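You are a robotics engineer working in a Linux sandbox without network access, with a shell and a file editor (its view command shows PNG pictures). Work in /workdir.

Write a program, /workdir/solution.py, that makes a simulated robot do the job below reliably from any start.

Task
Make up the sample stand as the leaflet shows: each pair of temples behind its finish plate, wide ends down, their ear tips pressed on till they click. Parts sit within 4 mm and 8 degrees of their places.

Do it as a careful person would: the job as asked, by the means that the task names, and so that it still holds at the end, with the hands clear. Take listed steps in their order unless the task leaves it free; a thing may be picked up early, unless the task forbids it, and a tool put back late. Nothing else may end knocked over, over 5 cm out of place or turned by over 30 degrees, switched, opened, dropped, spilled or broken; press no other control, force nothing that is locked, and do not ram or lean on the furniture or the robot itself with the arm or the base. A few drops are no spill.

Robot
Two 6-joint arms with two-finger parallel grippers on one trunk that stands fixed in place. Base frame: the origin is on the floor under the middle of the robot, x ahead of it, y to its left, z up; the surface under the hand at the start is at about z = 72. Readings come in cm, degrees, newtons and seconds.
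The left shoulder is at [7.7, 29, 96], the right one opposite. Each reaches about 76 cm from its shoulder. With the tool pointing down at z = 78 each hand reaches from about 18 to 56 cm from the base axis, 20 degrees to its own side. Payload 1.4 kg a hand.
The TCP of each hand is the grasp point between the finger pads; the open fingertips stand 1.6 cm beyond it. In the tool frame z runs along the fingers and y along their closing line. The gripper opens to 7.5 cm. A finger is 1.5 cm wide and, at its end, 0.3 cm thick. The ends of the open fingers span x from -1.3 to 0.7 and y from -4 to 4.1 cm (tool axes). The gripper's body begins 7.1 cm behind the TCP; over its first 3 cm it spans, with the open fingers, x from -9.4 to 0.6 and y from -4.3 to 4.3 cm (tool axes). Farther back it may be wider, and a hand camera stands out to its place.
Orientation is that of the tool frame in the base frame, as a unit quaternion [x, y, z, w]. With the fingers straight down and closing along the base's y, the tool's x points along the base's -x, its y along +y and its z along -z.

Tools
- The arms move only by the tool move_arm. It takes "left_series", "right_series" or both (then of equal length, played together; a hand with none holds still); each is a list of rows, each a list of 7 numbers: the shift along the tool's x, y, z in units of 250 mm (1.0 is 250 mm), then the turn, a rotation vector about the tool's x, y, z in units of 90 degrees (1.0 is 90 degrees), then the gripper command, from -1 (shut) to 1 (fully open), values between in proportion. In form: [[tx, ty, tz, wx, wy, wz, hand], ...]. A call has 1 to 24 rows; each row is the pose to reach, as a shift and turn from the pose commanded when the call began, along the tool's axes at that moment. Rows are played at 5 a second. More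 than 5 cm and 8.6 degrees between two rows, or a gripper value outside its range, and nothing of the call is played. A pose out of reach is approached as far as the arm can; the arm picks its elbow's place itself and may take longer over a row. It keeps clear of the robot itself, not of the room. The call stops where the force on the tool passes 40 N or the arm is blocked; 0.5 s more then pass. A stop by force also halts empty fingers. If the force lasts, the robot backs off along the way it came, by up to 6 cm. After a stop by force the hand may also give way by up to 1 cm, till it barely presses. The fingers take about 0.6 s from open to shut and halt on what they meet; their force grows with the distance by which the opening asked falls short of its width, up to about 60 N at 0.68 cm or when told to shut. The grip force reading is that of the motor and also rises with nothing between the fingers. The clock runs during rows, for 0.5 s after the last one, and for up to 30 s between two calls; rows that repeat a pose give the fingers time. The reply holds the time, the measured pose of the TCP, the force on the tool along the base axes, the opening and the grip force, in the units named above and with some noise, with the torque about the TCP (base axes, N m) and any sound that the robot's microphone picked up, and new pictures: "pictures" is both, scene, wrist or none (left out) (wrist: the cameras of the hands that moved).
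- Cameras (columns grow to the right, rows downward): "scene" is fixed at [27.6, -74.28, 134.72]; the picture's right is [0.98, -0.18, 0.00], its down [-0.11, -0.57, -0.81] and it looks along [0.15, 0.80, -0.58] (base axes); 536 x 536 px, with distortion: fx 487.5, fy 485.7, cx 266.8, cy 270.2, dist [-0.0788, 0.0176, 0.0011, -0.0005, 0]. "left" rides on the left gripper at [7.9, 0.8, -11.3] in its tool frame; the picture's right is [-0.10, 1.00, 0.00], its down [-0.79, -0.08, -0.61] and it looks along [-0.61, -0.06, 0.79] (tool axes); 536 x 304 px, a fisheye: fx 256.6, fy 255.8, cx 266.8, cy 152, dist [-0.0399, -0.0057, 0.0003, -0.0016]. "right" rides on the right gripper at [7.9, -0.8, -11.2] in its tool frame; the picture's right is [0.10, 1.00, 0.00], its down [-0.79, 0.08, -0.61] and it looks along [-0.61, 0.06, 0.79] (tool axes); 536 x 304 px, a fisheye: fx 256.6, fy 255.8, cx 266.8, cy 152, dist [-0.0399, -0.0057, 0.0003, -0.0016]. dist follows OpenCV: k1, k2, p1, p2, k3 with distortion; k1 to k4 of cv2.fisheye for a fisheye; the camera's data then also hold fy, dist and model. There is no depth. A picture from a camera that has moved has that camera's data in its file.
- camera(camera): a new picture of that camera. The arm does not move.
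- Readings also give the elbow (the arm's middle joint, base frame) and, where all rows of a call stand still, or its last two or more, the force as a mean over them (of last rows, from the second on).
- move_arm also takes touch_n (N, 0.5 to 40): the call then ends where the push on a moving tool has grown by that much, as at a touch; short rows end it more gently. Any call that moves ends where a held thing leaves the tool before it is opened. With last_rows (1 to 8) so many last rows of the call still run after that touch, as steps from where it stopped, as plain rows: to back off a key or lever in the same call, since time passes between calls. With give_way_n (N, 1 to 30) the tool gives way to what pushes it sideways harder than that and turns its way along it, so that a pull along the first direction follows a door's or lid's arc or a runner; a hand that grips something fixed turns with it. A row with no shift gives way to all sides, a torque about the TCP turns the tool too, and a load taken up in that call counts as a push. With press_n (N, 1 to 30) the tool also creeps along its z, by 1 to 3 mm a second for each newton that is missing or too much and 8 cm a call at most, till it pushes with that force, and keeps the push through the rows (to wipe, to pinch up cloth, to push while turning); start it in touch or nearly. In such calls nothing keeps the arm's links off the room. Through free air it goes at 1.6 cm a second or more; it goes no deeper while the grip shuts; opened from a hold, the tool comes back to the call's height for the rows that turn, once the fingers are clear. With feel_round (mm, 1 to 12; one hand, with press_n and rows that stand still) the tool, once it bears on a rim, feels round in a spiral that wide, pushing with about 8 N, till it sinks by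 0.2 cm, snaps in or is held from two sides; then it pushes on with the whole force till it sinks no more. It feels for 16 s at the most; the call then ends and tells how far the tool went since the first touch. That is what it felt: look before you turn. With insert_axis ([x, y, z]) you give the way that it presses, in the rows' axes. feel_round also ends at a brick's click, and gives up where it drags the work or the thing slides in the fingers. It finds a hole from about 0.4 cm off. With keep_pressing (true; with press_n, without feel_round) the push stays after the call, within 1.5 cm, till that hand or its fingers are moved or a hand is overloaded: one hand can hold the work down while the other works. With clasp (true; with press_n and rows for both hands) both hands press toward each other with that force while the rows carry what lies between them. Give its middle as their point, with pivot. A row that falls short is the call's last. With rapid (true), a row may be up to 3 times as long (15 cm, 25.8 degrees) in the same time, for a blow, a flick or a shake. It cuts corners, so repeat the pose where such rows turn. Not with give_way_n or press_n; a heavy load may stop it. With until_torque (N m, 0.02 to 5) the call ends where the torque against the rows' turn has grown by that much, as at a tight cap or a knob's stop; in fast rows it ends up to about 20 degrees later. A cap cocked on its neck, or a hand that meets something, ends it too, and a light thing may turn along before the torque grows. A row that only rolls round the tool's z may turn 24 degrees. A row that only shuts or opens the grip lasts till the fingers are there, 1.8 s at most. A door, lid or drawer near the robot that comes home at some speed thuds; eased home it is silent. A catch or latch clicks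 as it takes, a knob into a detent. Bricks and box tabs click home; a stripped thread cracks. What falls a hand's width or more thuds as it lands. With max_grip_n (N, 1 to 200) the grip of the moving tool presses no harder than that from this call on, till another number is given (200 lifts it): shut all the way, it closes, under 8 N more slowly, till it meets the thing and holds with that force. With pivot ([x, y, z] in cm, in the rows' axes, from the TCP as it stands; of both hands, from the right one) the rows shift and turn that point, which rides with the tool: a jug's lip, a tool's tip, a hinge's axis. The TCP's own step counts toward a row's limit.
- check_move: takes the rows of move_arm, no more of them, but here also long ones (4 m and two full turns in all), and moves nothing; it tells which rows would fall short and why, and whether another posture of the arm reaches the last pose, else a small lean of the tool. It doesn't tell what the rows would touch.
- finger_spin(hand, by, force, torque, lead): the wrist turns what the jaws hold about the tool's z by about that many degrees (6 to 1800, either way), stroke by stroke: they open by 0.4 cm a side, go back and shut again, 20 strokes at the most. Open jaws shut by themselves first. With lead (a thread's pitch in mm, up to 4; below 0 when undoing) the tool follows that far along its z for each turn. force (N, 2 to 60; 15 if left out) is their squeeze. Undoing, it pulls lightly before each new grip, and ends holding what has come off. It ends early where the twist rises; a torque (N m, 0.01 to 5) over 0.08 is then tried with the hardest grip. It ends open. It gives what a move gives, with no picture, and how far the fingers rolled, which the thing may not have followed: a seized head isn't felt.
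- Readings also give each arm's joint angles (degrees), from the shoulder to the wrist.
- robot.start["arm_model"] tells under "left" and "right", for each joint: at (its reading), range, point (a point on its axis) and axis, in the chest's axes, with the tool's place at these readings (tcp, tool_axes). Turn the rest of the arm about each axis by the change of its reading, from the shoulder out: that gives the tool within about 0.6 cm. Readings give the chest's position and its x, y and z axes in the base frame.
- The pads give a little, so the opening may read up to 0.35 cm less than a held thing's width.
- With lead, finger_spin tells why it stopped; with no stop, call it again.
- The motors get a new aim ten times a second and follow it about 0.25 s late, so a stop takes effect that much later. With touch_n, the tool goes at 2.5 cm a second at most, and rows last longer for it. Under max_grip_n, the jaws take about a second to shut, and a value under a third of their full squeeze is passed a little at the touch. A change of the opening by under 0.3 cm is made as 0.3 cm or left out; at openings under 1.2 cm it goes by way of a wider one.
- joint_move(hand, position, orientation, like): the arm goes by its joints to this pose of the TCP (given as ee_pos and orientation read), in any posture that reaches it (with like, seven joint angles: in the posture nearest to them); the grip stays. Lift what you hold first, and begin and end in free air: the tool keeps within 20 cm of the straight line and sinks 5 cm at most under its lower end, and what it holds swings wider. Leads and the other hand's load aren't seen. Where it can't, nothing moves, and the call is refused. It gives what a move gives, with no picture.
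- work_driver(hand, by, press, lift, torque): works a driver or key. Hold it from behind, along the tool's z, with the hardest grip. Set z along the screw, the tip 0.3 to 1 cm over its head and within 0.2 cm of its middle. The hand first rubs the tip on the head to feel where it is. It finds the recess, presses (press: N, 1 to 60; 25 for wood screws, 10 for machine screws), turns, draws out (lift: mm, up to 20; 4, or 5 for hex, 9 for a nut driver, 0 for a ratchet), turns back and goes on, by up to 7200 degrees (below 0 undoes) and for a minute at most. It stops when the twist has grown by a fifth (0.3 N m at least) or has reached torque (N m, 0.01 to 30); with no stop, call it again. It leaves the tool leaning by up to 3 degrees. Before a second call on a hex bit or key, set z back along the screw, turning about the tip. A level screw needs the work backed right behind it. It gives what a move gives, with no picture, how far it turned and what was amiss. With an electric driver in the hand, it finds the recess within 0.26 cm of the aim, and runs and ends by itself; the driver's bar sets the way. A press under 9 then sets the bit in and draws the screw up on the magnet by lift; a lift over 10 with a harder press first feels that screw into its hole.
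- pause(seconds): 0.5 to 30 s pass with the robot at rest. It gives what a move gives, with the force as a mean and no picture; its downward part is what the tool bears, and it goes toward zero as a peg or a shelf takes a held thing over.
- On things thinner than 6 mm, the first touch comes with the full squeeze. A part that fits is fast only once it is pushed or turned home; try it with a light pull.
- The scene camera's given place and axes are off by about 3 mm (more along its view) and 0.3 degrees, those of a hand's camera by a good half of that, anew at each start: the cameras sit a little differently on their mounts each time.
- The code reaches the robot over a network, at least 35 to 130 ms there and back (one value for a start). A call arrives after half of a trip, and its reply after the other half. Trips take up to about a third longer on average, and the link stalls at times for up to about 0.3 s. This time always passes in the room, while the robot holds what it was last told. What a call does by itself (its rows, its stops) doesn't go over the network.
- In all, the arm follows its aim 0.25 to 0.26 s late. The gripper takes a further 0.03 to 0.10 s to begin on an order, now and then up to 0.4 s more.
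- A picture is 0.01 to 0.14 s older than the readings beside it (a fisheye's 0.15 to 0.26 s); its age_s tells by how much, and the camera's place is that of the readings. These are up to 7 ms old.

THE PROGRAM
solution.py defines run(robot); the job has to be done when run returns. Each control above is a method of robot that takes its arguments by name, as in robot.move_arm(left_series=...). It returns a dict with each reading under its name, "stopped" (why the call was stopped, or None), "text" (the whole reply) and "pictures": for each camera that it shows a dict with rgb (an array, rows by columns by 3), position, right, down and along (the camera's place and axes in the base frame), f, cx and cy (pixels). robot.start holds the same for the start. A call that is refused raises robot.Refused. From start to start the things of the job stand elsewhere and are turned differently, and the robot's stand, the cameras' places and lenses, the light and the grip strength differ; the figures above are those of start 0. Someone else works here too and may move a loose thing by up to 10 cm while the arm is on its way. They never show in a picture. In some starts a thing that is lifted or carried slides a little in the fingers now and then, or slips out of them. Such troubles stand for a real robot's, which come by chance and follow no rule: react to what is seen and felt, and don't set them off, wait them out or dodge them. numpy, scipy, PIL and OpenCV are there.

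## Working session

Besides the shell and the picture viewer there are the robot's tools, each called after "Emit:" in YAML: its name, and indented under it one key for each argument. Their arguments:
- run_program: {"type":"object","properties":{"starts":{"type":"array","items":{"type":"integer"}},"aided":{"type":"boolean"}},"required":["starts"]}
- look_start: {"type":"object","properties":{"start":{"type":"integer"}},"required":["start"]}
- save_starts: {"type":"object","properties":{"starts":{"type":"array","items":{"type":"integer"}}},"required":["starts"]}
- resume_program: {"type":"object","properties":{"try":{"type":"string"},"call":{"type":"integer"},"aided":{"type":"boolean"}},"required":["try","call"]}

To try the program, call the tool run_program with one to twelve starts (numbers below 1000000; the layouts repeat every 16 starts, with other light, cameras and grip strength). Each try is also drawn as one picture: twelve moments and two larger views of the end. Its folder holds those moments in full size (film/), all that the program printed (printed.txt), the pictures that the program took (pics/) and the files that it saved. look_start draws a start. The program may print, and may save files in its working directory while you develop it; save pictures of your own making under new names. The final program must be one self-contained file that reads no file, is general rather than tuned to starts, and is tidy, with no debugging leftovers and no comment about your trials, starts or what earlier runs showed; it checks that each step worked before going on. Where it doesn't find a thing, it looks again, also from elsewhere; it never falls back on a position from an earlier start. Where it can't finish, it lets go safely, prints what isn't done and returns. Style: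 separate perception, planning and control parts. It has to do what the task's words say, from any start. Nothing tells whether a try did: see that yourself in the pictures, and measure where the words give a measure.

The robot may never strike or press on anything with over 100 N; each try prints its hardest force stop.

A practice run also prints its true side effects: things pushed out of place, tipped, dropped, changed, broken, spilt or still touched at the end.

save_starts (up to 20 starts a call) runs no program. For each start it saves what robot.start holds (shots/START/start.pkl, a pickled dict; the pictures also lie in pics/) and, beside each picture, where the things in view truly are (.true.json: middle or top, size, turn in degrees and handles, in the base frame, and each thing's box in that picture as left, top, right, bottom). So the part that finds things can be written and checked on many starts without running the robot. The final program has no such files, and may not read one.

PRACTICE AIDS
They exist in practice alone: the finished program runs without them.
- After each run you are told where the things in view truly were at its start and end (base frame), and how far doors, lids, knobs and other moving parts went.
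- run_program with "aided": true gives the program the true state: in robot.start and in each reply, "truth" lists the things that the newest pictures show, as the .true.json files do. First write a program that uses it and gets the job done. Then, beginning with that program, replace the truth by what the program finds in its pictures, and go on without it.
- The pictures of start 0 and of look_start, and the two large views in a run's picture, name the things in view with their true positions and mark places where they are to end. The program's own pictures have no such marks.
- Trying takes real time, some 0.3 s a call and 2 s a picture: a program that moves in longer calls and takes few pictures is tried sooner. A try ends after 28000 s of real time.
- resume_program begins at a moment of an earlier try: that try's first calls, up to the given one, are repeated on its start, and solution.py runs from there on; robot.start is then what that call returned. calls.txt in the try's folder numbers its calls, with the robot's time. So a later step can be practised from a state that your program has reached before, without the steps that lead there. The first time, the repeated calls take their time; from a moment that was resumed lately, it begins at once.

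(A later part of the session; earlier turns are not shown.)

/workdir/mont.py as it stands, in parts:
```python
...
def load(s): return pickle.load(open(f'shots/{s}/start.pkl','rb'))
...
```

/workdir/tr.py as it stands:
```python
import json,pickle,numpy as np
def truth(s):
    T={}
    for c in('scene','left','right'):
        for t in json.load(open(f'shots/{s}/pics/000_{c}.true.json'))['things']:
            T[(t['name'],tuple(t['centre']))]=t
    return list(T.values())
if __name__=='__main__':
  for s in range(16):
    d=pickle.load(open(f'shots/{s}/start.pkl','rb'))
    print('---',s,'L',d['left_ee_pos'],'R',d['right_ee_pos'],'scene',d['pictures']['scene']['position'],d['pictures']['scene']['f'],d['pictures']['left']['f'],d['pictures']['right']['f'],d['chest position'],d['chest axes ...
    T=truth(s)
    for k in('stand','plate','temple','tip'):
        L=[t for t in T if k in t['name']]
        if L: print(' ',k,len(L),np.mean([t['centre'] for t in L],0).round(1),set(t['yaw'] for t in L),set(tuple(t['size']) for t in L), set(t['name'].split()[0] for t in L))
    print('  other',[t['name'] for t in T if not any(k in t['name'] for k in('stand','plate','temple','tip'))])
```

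View /workdir/v/scenes.png

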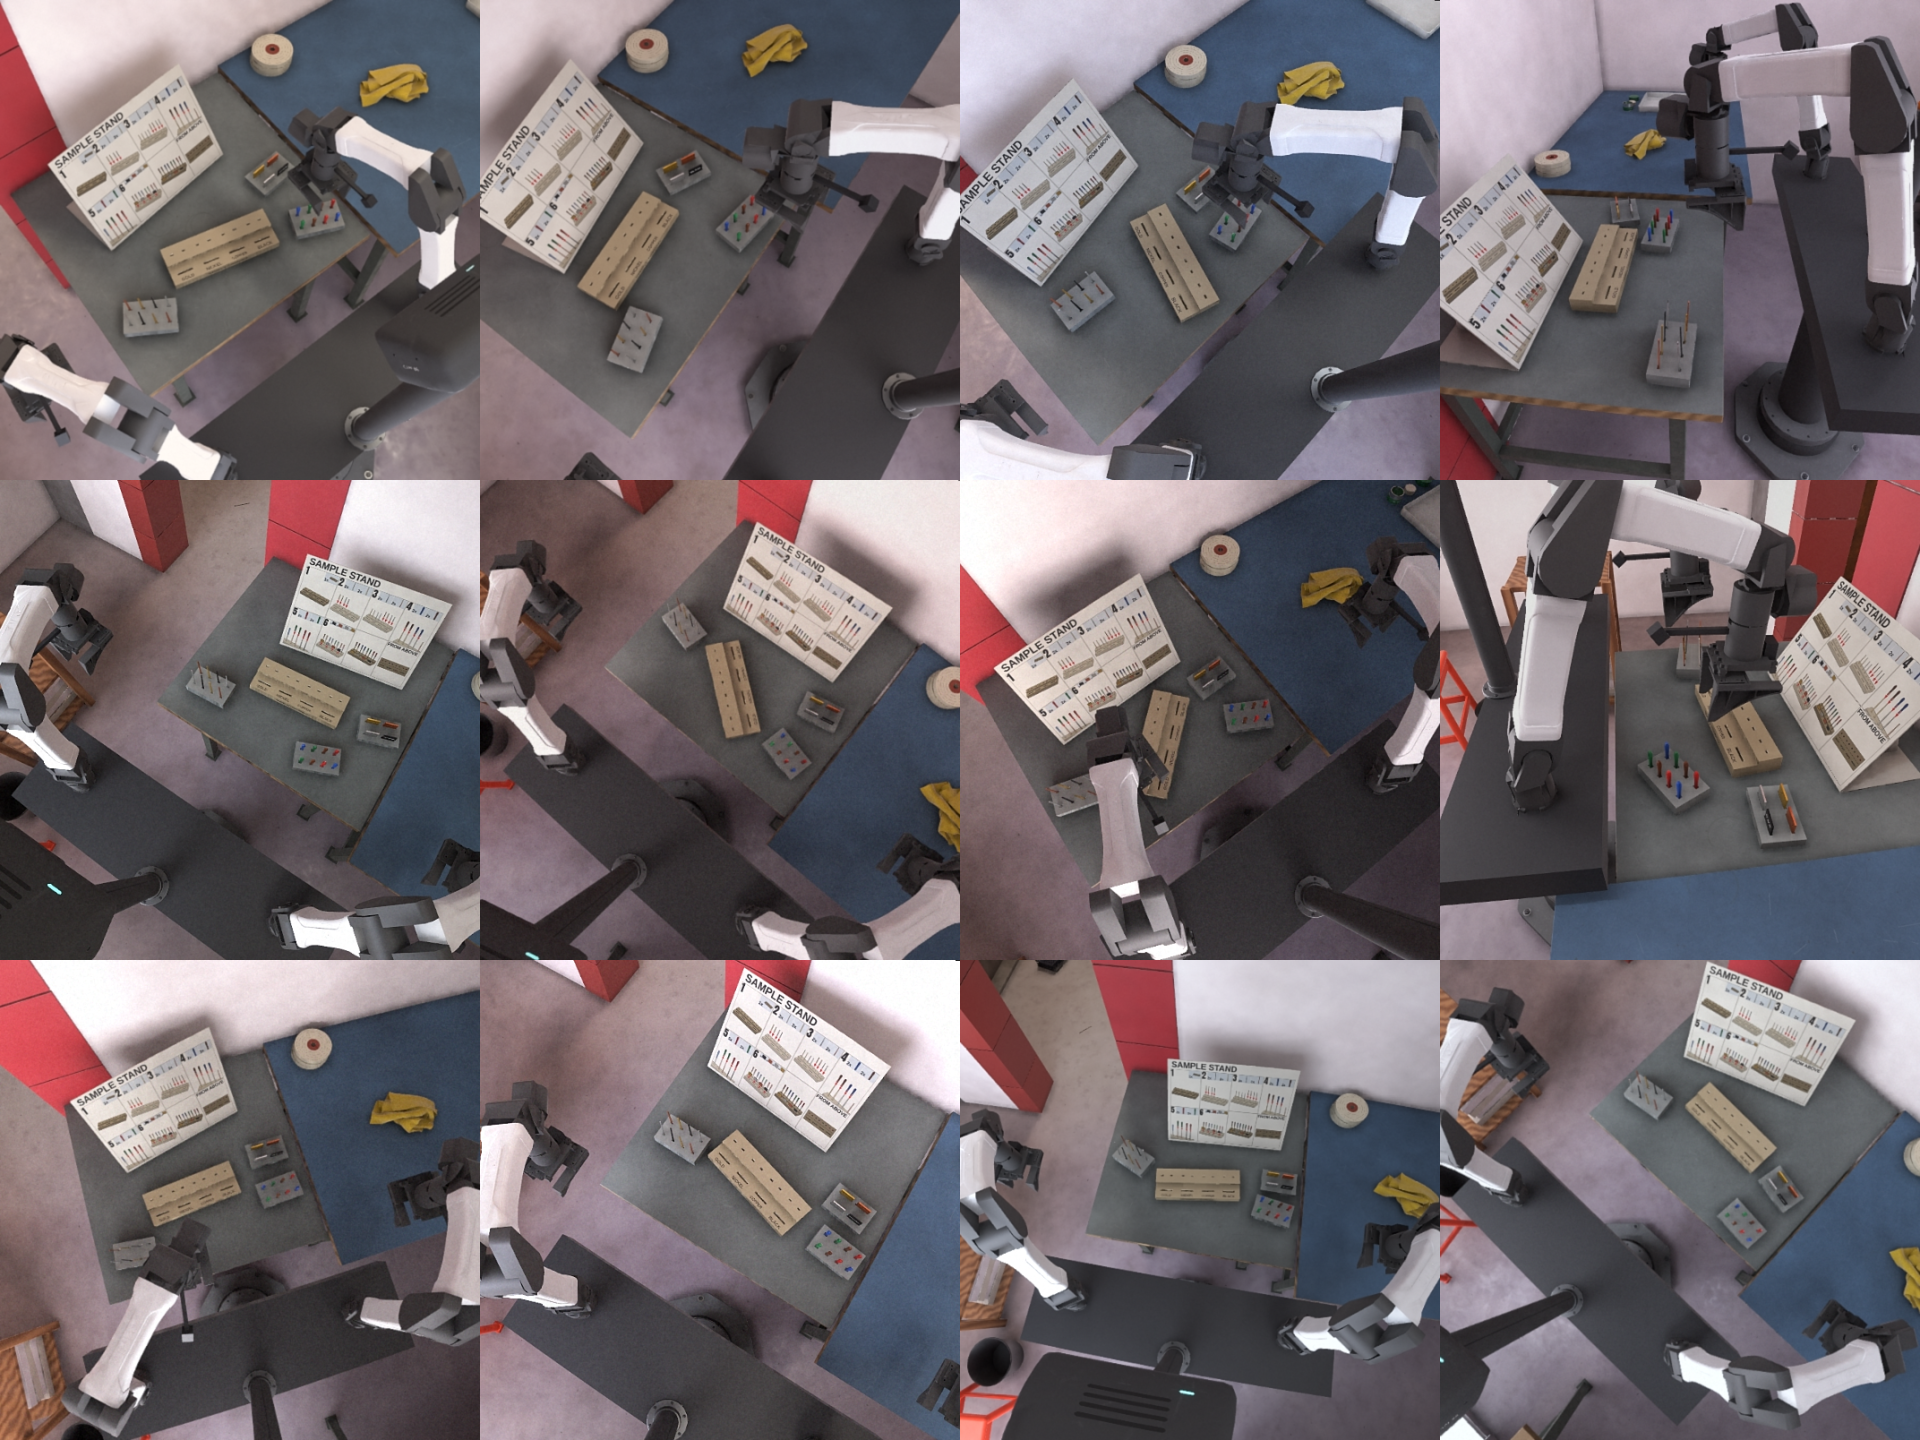

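Emit:
look_start:
  start: 9

```text
clock: 0.0
left_ee_pos: [28.77, 56.19, 94.7]
left_orientation: [-0.007, 1.0, 0.008, 0.0]
left_wrist_force: [-0.4, 0.1, -0.5]
left_moment: [0.04, -0.01, 0.01]
left_grip_width: 7.5
left_grip_force: 0.0
left_joint angles: [-43.7, 23.1, 0.0, 84.2, 72.1, 90.6, -42.9]
left_elbow: [14.89, 38.5, 120.29]
right_ee_pos: [35.67, -48.22, 94.91]
right_orientation: [0.007, 1.0, -0.005, 0.004]
right_wrist_force: [0.3, 0.3, 0.4]
right_moment: [0.01, -0.01, -0.02]
right_grip_width: 7.5
right_grip_force: 0.1
right_joint angles: [-28.0, 25.0, 0.0, 80.9, 73.4, 90.3, -27.3]
right_elbow: [17.6, -36.21, 119.91]
chest position: [-0.02, 0.0, 96.0]
chest axes: [[1.0, 0.0, 0.0], [0.0, 1.0, 0.0], [0.0, 0.0, 1.0]]
pictures: runs/002_start9/pics/000_scene.png, runs/002_start9/pics/000_right.png, runs/002_start9/pics/000_left.png
```

```bash
cd /workdir; python3 - <<'E'
from tr import *
for s in (0,1,4,9,14):
    T=truth(s)
    print('--',s)
    for k in('plate','temple','tip'):
        L=[t for t in T if k in t['name']]
        c=np.mean([t['centre'] for t in L],0); a=np.radians(L[0]['yaw'])
        R=np.array([[np.cos(a),np.sin(a)],[-np.sin(a),np.cos(a)]])
        print([(t['name'].split()[0],(R@(np.array(t['centre'])-c)[:2]).round(1).tolist(),t['tilt']) for t in L])
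E
```

```text
-- 0
[('gold', [-2.7, 2.0], 0), ('nickel', [-2.7, -2.0], 0), ('copper', [2.7, 2.0], 0), ('black', [2.7, -2.0], 0)]
[('gold', [-1.6, 1.9], 2), ('gold', [1.6, -2.1], 2), ('nickel', [-4.8, -1.8], 2), ('nickel', [4.8, 1.9], 2), ('copper', [4.8, -2.1], 2), ('copper', [-4.8, 1.9], 2), ('black', [1.6, 2.0], 2), ('black', [-1.6, -1.7], 2)]
[('brown', [0.0, -2.7], 0), ('brown', [3.2, 1.3], 0), ('blue', [-3.2, 1.3], 0)]
-- 1
[('gold', [-2.7, 2.0], 0), ('nickel', [-2.7, -2.0], 0), ('copper', [2.7, 2.0], 0), ('black', [2.7, -2.0], 0)]
[('gold', [-1.6, 1.9], 2), ('gold', [1.6, -2.1], 2), ('nickel', [-4.9, -1.7], 2), ('nickel', [4.8, 1.9], 2), ('copper', [4.8, -2.1], 2), ('copper', [-4.8, 2.0], 2), ('black', [1.6, 1.9], 2), ('black', [-1.6, -1.8], 2)]
[('brown', [0.0, -2.7], 0), ('brown', [3.2, 1.4], 0), ('blue', [-3.2, 1.3], 0)]
-- 4
[('gold', [-2.7, 2.0], 0), ('nickel', [-2.7, -2.0], 0), ('copper', [2.7, 2.0], 0), ('black', [2.7, -2.0], 0)]
[('gold', [-1.6, 1.9], 2), ('gold', [1.6, -2.1], 2), ('nickel', [-4.8, -1.7], 2), ('nickel', [4.8, 1.9], 2), ('copper', [4.8, -2.2], 2), ('copper', [-4.8, 2.0], 2), ('black', [1.7, 1.9], 2), ('black', [-1.6, -1.7], 2)]
[('brown', [-0.0, -2.6], 0), ('brown', [3.2, 1.3], 0), ('blue', [-3.2, 1.3], 0)]
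-- 9
[('gold', [-2.7, 2.0], 0), ('nickel', [-2.7, -2.0], 0), ('copper', [2.7, 2.0], 0), ('black', [2.7, -2.0], 0)]
[('gold', [-1.7, 1.9], 2), ('gold', [1.6, -2.1], 2), ('nickel', [-4.8, -1.7], 2), ('nickel', [4.8, 1.9], 2), ('copper', [4.8, -2.0], 2), ('copper', [-4.8, 1.9], 2), ('black', [1.6, 1.9], 2), ('black', [-1.6, -1.8], 2)]
[('brown', [0.0, -2.7], 0), ('brown', [3.2, 1.3], 0), ('blue', [-3.2, 1.3], 0)]
-- 14
[('gold', [-2.7, 2.0], 0), ('nickel', [-2.7, -2.0], 0), ('copper', [2.7, 2.0], 0), ('black', [2.7, -2.0], 0)]
[('gold', [-0.7, -1.7], 2), ('nickel', [2.6, 2.3], 2), ('copper', [2.6, -1.7], 2), ('black', [-0.6, 2.3], 2), ('black', [-3.9, -1.3], 2)]
[('brown', [-0.6, -2.0], 0), ('brown', [2.7, 2.0], 0), ('blue', [-3.7, 2.1], 0), ('blue', [5.8, -2.0], 0), ('green', [-3.7, -2.0], 0), ('green', [-0.5, 2.0], 0)]
```

View /workdir/runs/002_start9/pics/000_scene.png

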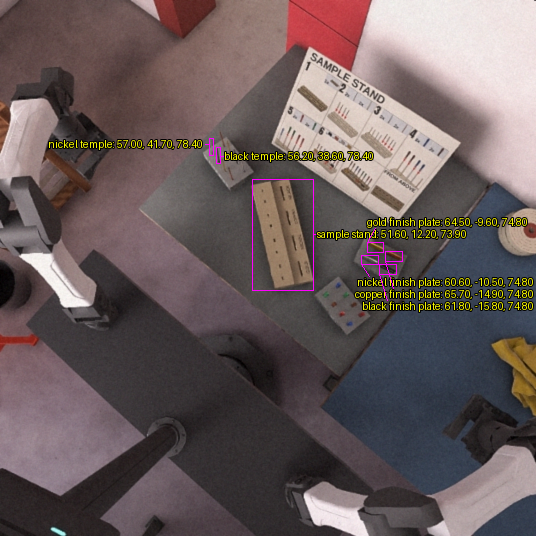

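```bash
cd /workdir; mkdir -p dev; cat > dev/base.py <<'E'
import numpy as np, pickle, os, sys, time, cv2
from scipy.spatial.transform import Rotation as Rot
np.set_printoptions(precision=2,suppress=True,linewidth=200)
DOWN=np.array([[-1,0,0],[0,1,0],[0,0,-1.]])
def rz(a): return Rot.from_euler('z',a,degrees=True).as_matrix()
def ry(a): return Rot.from_euler('y',a,degrees=True).as_matrix()
def rx(a): return Rot.from_euler('x',a,degrees=True).as_matrix()
def toolR(yaw,pitch=0): # pitch>0: fingers point forward
    return rz(yaw)@ry(-pitch)@DOWN
LOG=[]
def save():
    pickle.dump(LOG,open('log.pkl','wb'))
class Arm:
    def __init__(s,robot,side):
        s.robot=robot;s.side=side;s.take(robot.start);s.cp=s.p.copy();s.cR=s.R.copy();s.g=1.
    def take(s,r):
        s.r=r;s.p=np.array(r[s.side+'_ee_pos']);s.R=Rot.from_quat(r[s.side+'_orientation']).as_matrix()
    def rows(s,p,R,g,step=4.5,ang=8):
        dp=s.cR.T@(np.array(p)-s.cp);w=Rot.from_matrix(s.cR.T@R).as_rotvec(degrees=True)
        n=max(1,int(np.ceil(max(np.linalg.norm(dp)/step,np.linalg.norm(w)/ang))))
        return n,dp,w
    def go(s,p,R=None,g=None,step=4.5,ang=8,hold=0,tag='',**kw):
        R=s.cR if R is None else R; g=s.g if g is None else g
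        while True:
            n,dp,w=s.rows(p,R,g,step,ang);m=min(n,24-hold)
            rows=[list(dp*(i+1)/n/25)+list(w*(i+1)/n/90)+[g] for i in range(m)]
            if m==n: rows+=[rows[-1]]*hold
            rows=[[float(x) for x in r] for r in rows]
            r=s.robot.move_arm(**{s.side+'_series':rows},**(kw if m==n else {}))
            s.cp=s.cp+s.cR@dp*m/n;s.cR=s.cR@Rot.from_rotvec(w*m/n,degrees=True).as_matrix();s.g=g
            s.take(r);LOG.append(dict(tag=tag,side=s.side,cp=s.cp.copy(),cR=s.cR.copy(),r=r))
            print(tag,s.side,'cmd',s.cp,'err',s.p-s.cp,'rot',Rot.from_matrix(s.R@s.cR.T).as_rotvec(degrees=True),'F',r[s.side+'_wrist_force'],'w',r[s.side+'_grip_width'],'t',r['clock'],r['stopped'])
            if m==n or r['stopped']: return r
    def pic(s,tag,cam=None):
        r=s.robot.camera(camera=cam or s.side);s.take(r);LOG.append(dict(tag=tag,side=s.side,cp=s.cp.copy(),cR=s.cR.copy(),r=r));return r
def find(r,name):
    return [t for t in r['truth'] if name in t['name']]
E
cat > dev/e1.py <<'E'
def run(robot):
    print(os.getcwd(),sys.version,os.cpu_count())
    print(type(robot.start['truth']),str(robot.start['truth'])[:600])
    L=Arm(robot,'left');R=Arm(robot,'right')
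    try:
        # start 1
        L.go([45,32,92],toolR(0),tag='t1');print(L.r['text']);L.pic('temples')
        print(L.r['text'])
        L.go([43,32,88],toolR(13),tag='t2');L.pic('temples2')
        L.go([41,32,88],toolR(13,30),tag='t3');L.pic('temples3')
        L.go([41,32,95],toolR(0,0))
        L.go([48,14,92],toolR(-6,0),tag='s1');L.pic('stand1')
        L.go([50,16,80],toolR(-6,0),tag='s2');L.pic('stand2')
        L.go([50,8,80],toolR(-6,0),tag='s3');L.pic('stand3')
        L.go([50,14,100],toolR(0,30),tag='s4');L.pic('leaf1')
        L.go([60,18,95],toolR(0,30),tag='s4');L.pic('leaf2')
        L.go([60,4,95],toolR(0,30),tag='s4');L.pic('leaf3')
        L.go([35,35,100],toolR(0,0))
        R.go([35,-13,90],toolR(0));R.pic('tips1')
        R.go([34,-13,82],toolR(-7));R.pic('tips2')
        R.go([34,-13,90],toolR(-7))
        R.go([53,-17,90],toolR(30));R.pic('plates1')
        R.go([52,-17.5,80],toolR(34));R.pic('plates2')
        R.go([52,-17.5,95],toolR(0))
        R.go([50,2,95],toolR(-6))
        R.go([50,0,80],toolR(-6));R.pic('stand4')
        R.go([50,0,95],toolR(-6))
    finally: save()
E
cat dev/base.py dev/e1.py > solution.py
```

```text
(no output)
```

Emit:
run_program:
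  starts: [1]
  aided: true

```text
start 1: the program crashed; ended at 2 s after 2 calls; force stops 0; side effects: none; picture: runs/003_start1/film.png
truly, at the start (base frame, cm): sample stand middle [48.6, 8.2, 73.9], turned -96.0 degrees; gold finish plate middle [54.0, -13.1, 74.8], turned -56.0 degrees; gold temple middle [46.7, 34.1, 78.4], turned -77.0 degrees; gold temple middle [43.5, 30.1, 78.4], turned -77.0 degrees; nickel finish plate middle [50.7, -15.4, 74.8], turned -56.0 degrees; nickel temple middle [42.4, 36.5, 78.4], turned -77.0 degrees; nickel temple middle [48.1, 27.9, 78.4], turned -77.0 degrees; copper finish plate middle [57.0, -17.6, 74.8], turned -56.0 degrees; copper temple middle [44.2, 27.0, 78.4], turned -77.0 degrees; copper temple middle [46.0, 37.3, 78.4], turned -77.0 degrees; black finish plate middle [53.7, -19.8, 74.8], turned -56.0 degrees; black temple middle [47.4, 31.0, 78.4], turned -77.0 degrees; black temple middle [43.1, 33.3, 78.4], turned -77.0 degrees; brown ear tip middle [32.8, -12.7, 76.0], turned -97.0 degrees; brown ear tip middle [36.4, -16.3, 76.0], turned -97.0 degrees; blue ear tip middle [37.1, -10.0, 76.0], turned -97.0 degrees
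truly, at the end (base frame, cm): sample stand middle [48.6, 8.2, 73.9], turned -96.0 degrees; gold finish plate middle [54.0, -13.1, 74.8], turned -56.0 degrees; gold temple middle [46.7, 34.1, 78.4], turned -77.0 degrees; gold temple middle [43.5, 30.1, 78.4], turned -77.0 degrees; nickel finish plate middle [50.7, -15.4, 74.8], turned -56.0 degrees; nickel temple middle [42.4, 36.5, 78.4], turned -77.0 degrees; nickel temple middle [48.1, 27.9, 78.4], turned -77.0 degrees; copper finish plate middle [57.0, -17.6, 74.8], turned -56.0 degrees; copper temple middle [44.2, 27.0, 78.4], turned -77.0 degrees; copper temple middle [46.0, 37.3, 78.4], turned -77.0 degrees; black finish plate middle [53.7, -19.8, 74.8], turned -56.0 degrees; black temple middle [47.4, 31.0, 78.4], turned -77.0 degrees; black temple middle [43.1, 33.3, 78.4], turned -77.0 degrees; brown ear tip middle [32.8, -12.7, 76.0], turned -97.0 degrees; brown ear tip middle [36.4, -16.3, 76.0], turned -97.0 degrees; blue ear tip middle [37.1, -10.0, 76.0], turned -97.0 degrees
/workdir/runs/003_start1 3.13.15 (main, Aug  5 2026, 12:25:43) [GCC 15.3.0] 2
<class 'list'> [{'name': 'sample stand', 'centre': [48.6, 8.2, 73.9], 'size': [29.2, 10.4, 3.8], 'yaw': -96.0, 'tilt': 0, 'foot_top_z': [72.0, 75.8]}, {'name': 'gold finish plate', 'centre': [54.0, -13.1, 74.8], 'size': [4.0, 0.3, 3.2], 'yaw': -56.0, 'tilt': 0, 'foot_top_z': [73.2, 76.4]}, {'name': 'gold temple', 'centre': [46.7, 34.1, 78.4], 'size': [0.6, 0.2, 10.4], 'yaw': -77.0, 'tilt': 2, 'foot_top_z': [73.2, 83.6]}, {'name': 'gold temple', 'centre': [43.5, 30.1, 78.4], 'size': [0.6, 0.2, 10.4], 'yaw': -77.0, 'tilt': 2, 'foot_top_z': [73.2, 83.6]}, {'name': 'nickel finish plate', 'centre': [50.7, -15.4, 
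t1 left cmd [45. 32. 92.] err [-0.06  0.07 -0.01] rot [-0.23 -0.92 -1.26] F [-8.3, -0.8, -2.3] w 7.5 t 1.8 None
clock: 1.8
left_ee_pos: [44.94, 32.07, 91.99]
left_orientation: [0.011, 1.0, -0.002, 0.008]
left_wrist_force: [-8.3, -0.8, -2.3]
left_moment: [0.08, -0.03, -0.06]
left_grip_width: 7.5
left_grip_force: 0.0
left_joint angles: [-2.7, 36.8, 0.0, 69.4, 72.9, 89.8, -4.0]
left_elbow: [23.8, 30.8, 117.09]
right_ee_pos: [27.52, -44.3, 100.41]
right_orientation: [0.005, 1.0, -0.002, -0.003]
right_wrist_force: [0.0, 0.4, -0.4]
right_moment: [0.03, -0.06, -0.01]
right_grip_width: 7.5
right_grip_force: 0.0
right_joint angles: [-28.7, 5.6, 0.0, 93.3, 81.3, 90.4, -28.2]
right_elbow: [10.01, -32.2, 122.29]
left joints allow a turn about the tool's z of: [120.0, -120.0]
chest position: [-0.01, -0.01, 96.0]
chest axes: [[1.0, -0.0001, 0.0], [0.0001, 1.0, 0.0], [0.0, 0.0, 1.0]]
Traceback (most recent call last):
  File "solution.py", line 44, in run
    L.go([45,32,92],toolR(0),tag='t1');print(L.r['text']);L.pic('temples')
                                                          ~~~~~^^^^^^^^^^^
  File "solution.py", line 35, in pic
    r=s.robot.camera(camera=cam or s.side);s.take(r);LOG.append(dict(tag=tag,side=s.side,cp=s.cp.copy(),cR=s.cR.copy(),r=r));return r
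                                           ~~~~~~^^^
  File "solution.py", line 17, in take
    s.r=r;s.p=np.array(r[s.side+'_ee_pos']);s.R=Rot.from_quat(r[s.side+'_orientation']).as_matrix()
                       ~^^^^^^^^^^^^^^^^^^
KeyError: 'left_ee_pos'
```

```bash
cd /workdir; python3 - <<'E'
s=open('dev/base.py').read()
s=s.replace("r=s.robot.camera(camera=cam or s.side);s.take(r);LOG","r=s.robot.camera(camera=cam or s.side);r={**s.r,**r};LOG")
open('dev/base.py','w').write(s)
E
cat dev/base.py dev/e1.py > solution.py; ls runs/003_start1 runs/003_start1/*
```

```text
runs/003_start1/calls.txt
runs/003_start1/film.png
runs/003_start1/log.pkl
runs/003_start1/printed.txt
runs/003_start1/solution.py

runs/003_start1:
calls.txt
film
film.png
log.pkl
pics
printed.txt
solution.py

runs/003_start1/film:
00_0s.png
01_0s.png
02_0s.png
03_0s.png
04_0s.png
05_0s.png
06_2s.png
07_2s.png
08_2s.png
09_2s.png
10_2s.png
11_2s.png

runs/003_start1/pics:
000_left.json
000_left.png
000_right.json
000_right.png
000_scene.json
000_scene.png
002_left.json
002_left.png
```

Emit:
run_program:
  starts: [1]
  aided: true

```text
start 1: the program ran to its end; ended at 29 s after 34 calls; force stops 0; side effects: none; picture: runs/004_start1/film.png
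truly, at the start (base frame, cm): sample stand middle [48.6, 8.2, 73.9], turned -96.0 degrees; gold finish plate middle [54.0, -13.1, 74.8], turned -56.0 degrees; gold temple middle [46.7, 34.1, 78.4], turned -77.0 degrees; gold temple middle [43.5, 30.1, 78.4], turned -77.0 degrees; nickel finish plate middle [50.7, -15.4, 74.8], turned -56.0 degrees; nickel temple middle [42.4, 36.5, 78.4], turned -77.0 degrees; nickel temple middle [48.1, 27.9, 78.4], turned -77.0 degrees; copper finish plate middle [57.0, -17.6, 74.8], turned -56.0 degrees; copper temple middle [44.2, 27.0, 78.4], turned -77.0 degrees; copper temple middle [46.0, 37.3, 78.4], turned -77.0 degrees; black finish plate middle [53.7, -19.8, 74.8], turned -56.0 degrees; black temple middle [47.4, 31.0, 78.4], turned -77.0 degrees; black temple middle [43.1, 33.3, 78.4], turned -77.0 degrees; brown ear tip middle [32.8, -12.7, 76.0], turned -97.0 degrees; brown ear tip middle [36.4, -16.3, 76.0], turned -97.0 degrees; blue ear tip middle [37.1, -10.0, 76.0], turned -97.0 degrees
truly, at the end (base frame, cm): sample stand middle [48.6, 8.2, 73.9], turned -96.0 degrees; gold finish plate middle [54.0, -13.1, 74.8], turned -56.0 degrees; gold temple middle [46.7, 34.1, 78.4], turned -77.0 degrees; gold temple middle [43.5, 30.1, 78.4], turned -77.0 degrees; nickel finish plate middle [50.7, -15.4, 74.8], turned -56.0 degrees; nickel temple middle [42.4, 36.5, 78.4], turned -77.0 degrees; nickel temple middle [48.1, 27.9, 78.4], turned -77.0 degrees; copper finish plate middle [57.0, -17.6, 74.8], turned -56.0 degrees; copper temple middle [44.2, 27.0, 78.4], turned -77.0 degrees; copper temple middle [46.0, 37.3, 78.4], turned -77.0 degrees; black finish plate middle [53.7, -19.8, 74.8], turned -56.0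 degrees; black temple middle [47.4, 31.0, 78.4], turned -77.0 degrees; black temple middle [43.1, 33.3, 78.4], turned -77.0 degrees; brown ear tip middle [32.8, -12.7, 76.0], turned -97.0 degrees; brown ear tip middle [36.4, -16.3, 76.0], turned -97.0 degrees; blue ear tip middle [37.1, -10.0, 76.0], turned -97.0 degrees
ist_force: [0.0, 0.4, -0.4]
right_moment: [0.03, -0.06, -0.01]
right_grip_width: 7.5
right_grip_force: 0.0
right_joint angles: [-28.7, 5.6, 0.0, 93.3, 81.3, 90.4, -28.2]
right_elbow: [10.01, -32.2, 122.29]
left joints allow a turn about the tool's z of: [120.0, -120.0]
chest position: [-0.01, -0.01, 96.0]
chest axes: [[1.0, -0.0001, 0.0], [0.0001, 1.0, 0.0], [0.0, 0.0, 1.0]]
t2 left cmd [43. 32. 88.] err [-0.84 -0.11 -0.93] rot [-0.5   3.4  -2.09] F [9.9, 0.0, -0.8] w 7.5 t 2.9 None
t3 left cmd [41. 32. 88.] err [-1.21  0.16 -0.68] rot [-0.63  3.87 -0.32] F [4.7, 1.9, 0.6] w 7.5 t 4.3 None
 left cmd [41. 32. 95.] err [0.79 0.18 0.23] rot [ 0.8  -3.21  1.03] F [-6.5, -1.9, -4.1] w 7.5 t 6.0 None
s1 left cmd [48. 14. 92.] err [0.25 0.   0.04] rot [-0.47 -2.39 -1.  ] F [-9.6, 3.7, -4.0] w 7.5 t 7.6 None
s2 left cmd [50. 16. 80.] err [-0.49 -0.34  1.  ] rot [0.48 0.32 0.5 ] F [0.3, -0.4, 0.7] w 7.5 t 8.8 None
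s3 left cmd [50.  8. 80.] err [ 0.69 -0.41  0.01] rot [-1.18 -2.81 -1.57] F [-3.3, 0.0, 1.1] w 7.5 t 9.9 None
s4 left cmd [ 50.  14. 100.] err [-0.3  -0.51 -0.03] rot [-0.32  0.93 -1.03] F [6.5, -3.0, 4.3] w 7.5 t 11.6 None
s4 left cmd [60. 18. 95.] err [ 0.52 -0.16  0.5 ] rot [-0.1  -1.69  1.28] F [-10.6, 3.0, -4.9] w 7.5 t 12.9 None
s4 left cmd [60.  4. 95.] err [0.08 8.64 0.9 ] rot [-0.84 -1.43 -1.29] F [-4.9, 1.8, 0.2] w 7.5 t 14.0 None
 left cmd [ 35.  35. 100.] err [ 0.71  9.44 -0.55] rot [ 0.11 -0.8   1.83] F [7.3, 2.5, 2.2] w 7.5 t 16.5 None
 right cmd [ 35. -13.  90.] err [-0.8  -0.29  0.43] rot [0.11 0.46 1.38] F [-5.1, -3.0, -1.2] w 7.5 t 18.7 None
 right cmd [ 34. -13.  82.] err [-1.   -0.35  0.72] rot [-0.47  1.64  1.27] F [-0.1, 0.6, 1.6] w 7.5 t 19.8 None
 right cmd [ 34. -13.  90.] err [ 0.13  0.45 -0.32] rot [ 1.07 -1.33  0.35] F [-0.5, -0.6, -1.4] w 7.5 t 20.9 None
 right cmd [ 53. -17.  90.] err [-3.74  1.3   0.72] rot [ 0.72 -1.35 -8.44] F [-7.9, -2.8, -1.4] w 7.5 t 22.5 None
 right cmd [ 52.  -17.5  80. ] err [-4.6   0.95 -0.28] rot [-0.7   2.3  -8.23] F [7.7, 1.7, -1.7] w 7.5 t 23.8 None
 right cmd [ 52.  -17.5  95. ] err [-4.17  1.08 -3.23] rot [ 0.    0.34 -1.49] F [0.7, 1.0, -1.5] w 7.5 t 25.5 None
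 right cmd [50.  2. 95.] err [ -2.31 -18.02  -2.94] rot [0.13 0.34 3.25] F [3.2, -0.1, -1.0] w 7.5 t 26.3 None
 right cmd [50. -0. 80.] err [ -2.5  -17.43  -0.95] rot [ 0.23 -0.01  2.56] F [-0.7, 0.7, 1.7] w 7.5 t 27.7 None
 right cmd [50. -0. 95.] err [ -1.7  -17.28  -3.15] rot [ 0.5  -1.4   2.79] F [1.9, -0.4, -1.6] w 7.5 t 29.1 None
```

```bash
cd /workdir; cat > ld.py <<'E'
import pickle,numpy as np,cv2,glob
np.set_printoptions(precision=2,suppress=True,linewidth=200)
def log(n):
    return pickle.load(open(glob.glob(f'/workdir/runs/{n}*/log.pkl')[0],'rb'))
def pics(L):
    return [(e['tag'],c,p,e) for e in L for c,p in (e['r'].get('pictures') or {}).items()]
def mont(ims,cols,path,z=1,labels=None):
    ims=[cv2.resize(i,None,fx=z,fy=z,interpolation=cv2.INTER_CUBIC) if z!=1 else i.copy() for i in ims]
    if labels:
        for i,l in zip(ims,labels): cv2.putText(i,str(l),(4,16),0,0.55,(255,255,0),1,cv2.LINE_AA)
    h=max(i.shape[0] for i in ims);w=max(i.shape[1] for i in ims)
    ims=[np.pad(i,((0,h-i.shape[0]),(0,w-i.shape[1]),(0,0))) for i in ims]
    while len(ims)%cols: ims.append(np.zeros_like(ims[0]))
    cv2.imwrite('/workdir/v/'+path,np.vstack([np.hstack(ims[i:i+cols]) for i in range(0,len(ims),cols)])[...,::-1])
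E
python3 - <<'E'
from ld import *
L=log('004')
for e in L:
    t=e['r']['text']
    ex=[l for l in t.split('\n') if not any(l.startswith(k) for k in('clock','left_','right_','chest'))]
    print(e['tag'],e['r'][e['side']+'_joint angles'],ex)
print(L[0]['r'].keys())
P=pics(L)
mont([p['rgb'] for t,c,p,e in P[:6]],2,'a.png',1.8,[t for t,c,p,e in P])
mont([p['rgb'] for t,c,p,e in P[6:]],2,'b.png',1.6,[t for t,c,p,e in P[6:]])
E
cat runs/004_start1/calls.txt | head -20
```

```text
t1 [-2.7, 36.8, 0.0, 69.4, 72.9, 89.8, -4.0] ["left joints allow a turn about the tool's z of: [120.0, -120.0]"]
temples [-2.7, 36.8, 0.0, 69.4, 72.9, 89.8, -4.0] ['taken']
t2 [-3.9, 36.2, 0.0, 82.4, 64.7, 89.8, 7.0] ["left joints allow a turn about the tool's z of: [130.0, -110.0]"]
temples2 [-3.9, 36.2, 0.0, 82.4, 64.7, 89.8, 7.0] ['taken']
t3 [-2.5, 6.1, 0.0, 124.5, 23.6, 94.6, 9.0] ["left joints allow a turn about the tool's z of: [130.0, -110.0]"]
temples3 [-2.5, 6.1, 0.0, 124.5, 23.6, 94.6, 9.0] ['taken']
 [-2.9, 26.2, 0.0, 78.0, 72.5, 90.7, -1.9] ["left joints allow a turn about the tool's z of: [120.0, -120.0]"]
s1 [19.6, 55.9, 0.0, 35.5, 86.3, 90.3, 12.6] ["left joints allow a turn about the tool's z of: [0.0, -100.0]"]
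stand1 [19.6, 55.9, 0.0, 35.5, 86.3, 90.3, 12.6] ['taken']
s2 [17.2, 62.0, 0.0, 49.5, 69.0, 90.3, 11.8] ["left joints allow a turn about the tool's z of: [130.0, -110.0]"]
stand2 [17.2, 62.0, 0.0, 49.5, 69.0, 90.3, 11.8] ['taken']
s3 [25.1, 79.0, 0.0, 17.5, 80.5, 90.1, 17.6] ["left joints allow a turn about the tool's z of: [0.0, -10.0]"]
stand3 [25.1, 79.0, 0.0, 17.5, 80.5, 90.1, 17.6] ['taken']
s4 [22.5, 27.9, 0.0, 67.0, 57.6, 99.9, 19.1] ["left joints allow a turn about the tool's z of: [140.0, -100.0]"]
leaf1 [22.5, 27.9, 0.0, 67.0, 57.6, 99.9, 19.1] ['taken']
s4 [13.9, 51.6, 0.0, 38.5, 59.0, 97.8, 13.0] ["left joints allow a turn about the tool's z of: [130.0, -100.0]"]
leaf2 [13.9, 51.6, 0.0, 38.5, 59.0, 97.8, 13.0] ['taken']
s4 [19.1, 61.9, 0.0, 17.8, 70.0, 98.5, 15.8] ["left hand out of reach, approached as far as the arm can: row 2 (row 2: the arm can't take that pose from this posture; short by 2.4 cm and 0.0 degrees)", "left joints allow a turn about the tool's z of: [0.0, -10.0]"]
leaf3 [19.1, 61.9, 0.0, 17.8, 70.0, 98.5, 15.8] ['taken']
 [-23.2, 21.7, 0.0, 75.2, 82.4, 89.8, -21.5] ["left joints allow a turn about the tool's z of: [90.0, -150.0]"]
 [27.2, 22.9, 0.0, 94.4, 63.1, 89.7, 25.7] ["right joints allow a turn about the tool's z of: [90.0, -150.0]"]
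tips1 [27.2, 22.9, 0.0, 94.4, 63.1, 89.7, 25.7] ['taken']
 [27.2, 27.6, 0.0, 106.5, 47.5, 89.7, 32.8] ["right joints allow a turn about the tool's z of: [80.0, -160.0]"]
tips2 [27.2, 27.6, 0.0, 106.5, 47.5, 89.7, 32.8] ['taken']
 [27.4, 21.4, 0.0, 98.0, 59.0, 89.7, 34.1] ["right joints allow a turn about the tool's z of: [80.0, -160.0]"]
 [18.5, 59.1, 0.0, 32.5, 86.9, 89.8, -3.1] ['right hand out of reach, approached as far as the arm can: row 5 (row 5: joint 4 at its end (1 is at the shoulder); short by 4.0 cm and 7.0 degrees)', "right joints allow a turn about the tool's z of: [120.0, -110.0]"]
plates1 [18.5, 59.1, 0.0, 32.5, 86.9, 89.8, -3.1] ['taken']
 [18.6, 58.2, 0.0, 60.1, 64.0, 89.8, -7.2] ["right joints allow a turn about the tool's z of: [130.0, -110.0]"]
plates2 [18.6, 58.2, 0.0, 60.1, 64.0, 89.8, -7.2] ['taken']
 [16.2, 54.4, 0.0, 39.3, 86.7, 89.9, 17.7] ['right hand out of reach, approached as far as the arm can: row 5 (row 5: joint 4 at its end (1 is at the shoulder); short by 2.0 cm and 5.0 degrees)', "right joints allow a turn about the tool's z of: [100.0, -140.0]"]
 [16.6, 54.4, 0.0, 38.5, 87.4, 89.8, 19.3] ['right hand out of reach, approached as far as the arm can: row 1 (row 1: joint 4 at its end (1 is at the shoulder); short by 3.1 cm and 1.0 degrees)', "right joints allow a turn about the tool's z of: [100.0, -140.0]"]
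 [14.9, 54.8, 0.0, 67.8, 57.4, 89.8, 18.4] ["right joints allow a turn about the tool's z of: [100.0, -140.0]"]
stand4 [14.9, 54.8, 0.0, 67.8, 57.4, 89.8, 18.4] ['taken']
 [14.9, 51.8, 0.0, 43.7, 83.1, 89.8, 18.1] ["right joints allow a turn about the tool's z of: [100.0, -140.0]"]
dict_keys(['stopped', 'text', 'clock', 'left_ee_pos', 'left_orientation', 'left_wrist_force', 'left_moment', 'left_grip_width', 'left_grip_force', 'left_joint angles', 'left_elbow', 'right_ee_pos', 'right_orientation', 'right_wrist_force', 'right_moment', 'right_grip_width', 'right_grip_force', 'right_joint angles', 'right_elbow', "left joints allow a turn about the tool's z of", 'chest position', 'chest axes', 'truth', 'pictures'])
1 1.8 s move_arm
2 1.9 s camera
3 2.9 s move_arm
4 2.9 s camera
5 4.3 s move_arm
6 4.4 s camera
7 6.0 s move_arm
8 7.6 s move_arm
9 7.7 s camera
10 8.8 s move_arm
11 8.9 s camera
12 9.9 s move_arm
13 10.0 s camera
14 11.6 s move_arm
15 11.7 s camera
16 12.9 s move_arm
17 13.0 s camera
18 14.0 s move_arm
19 14.1 s camera
20 16.5 s move_arm
```

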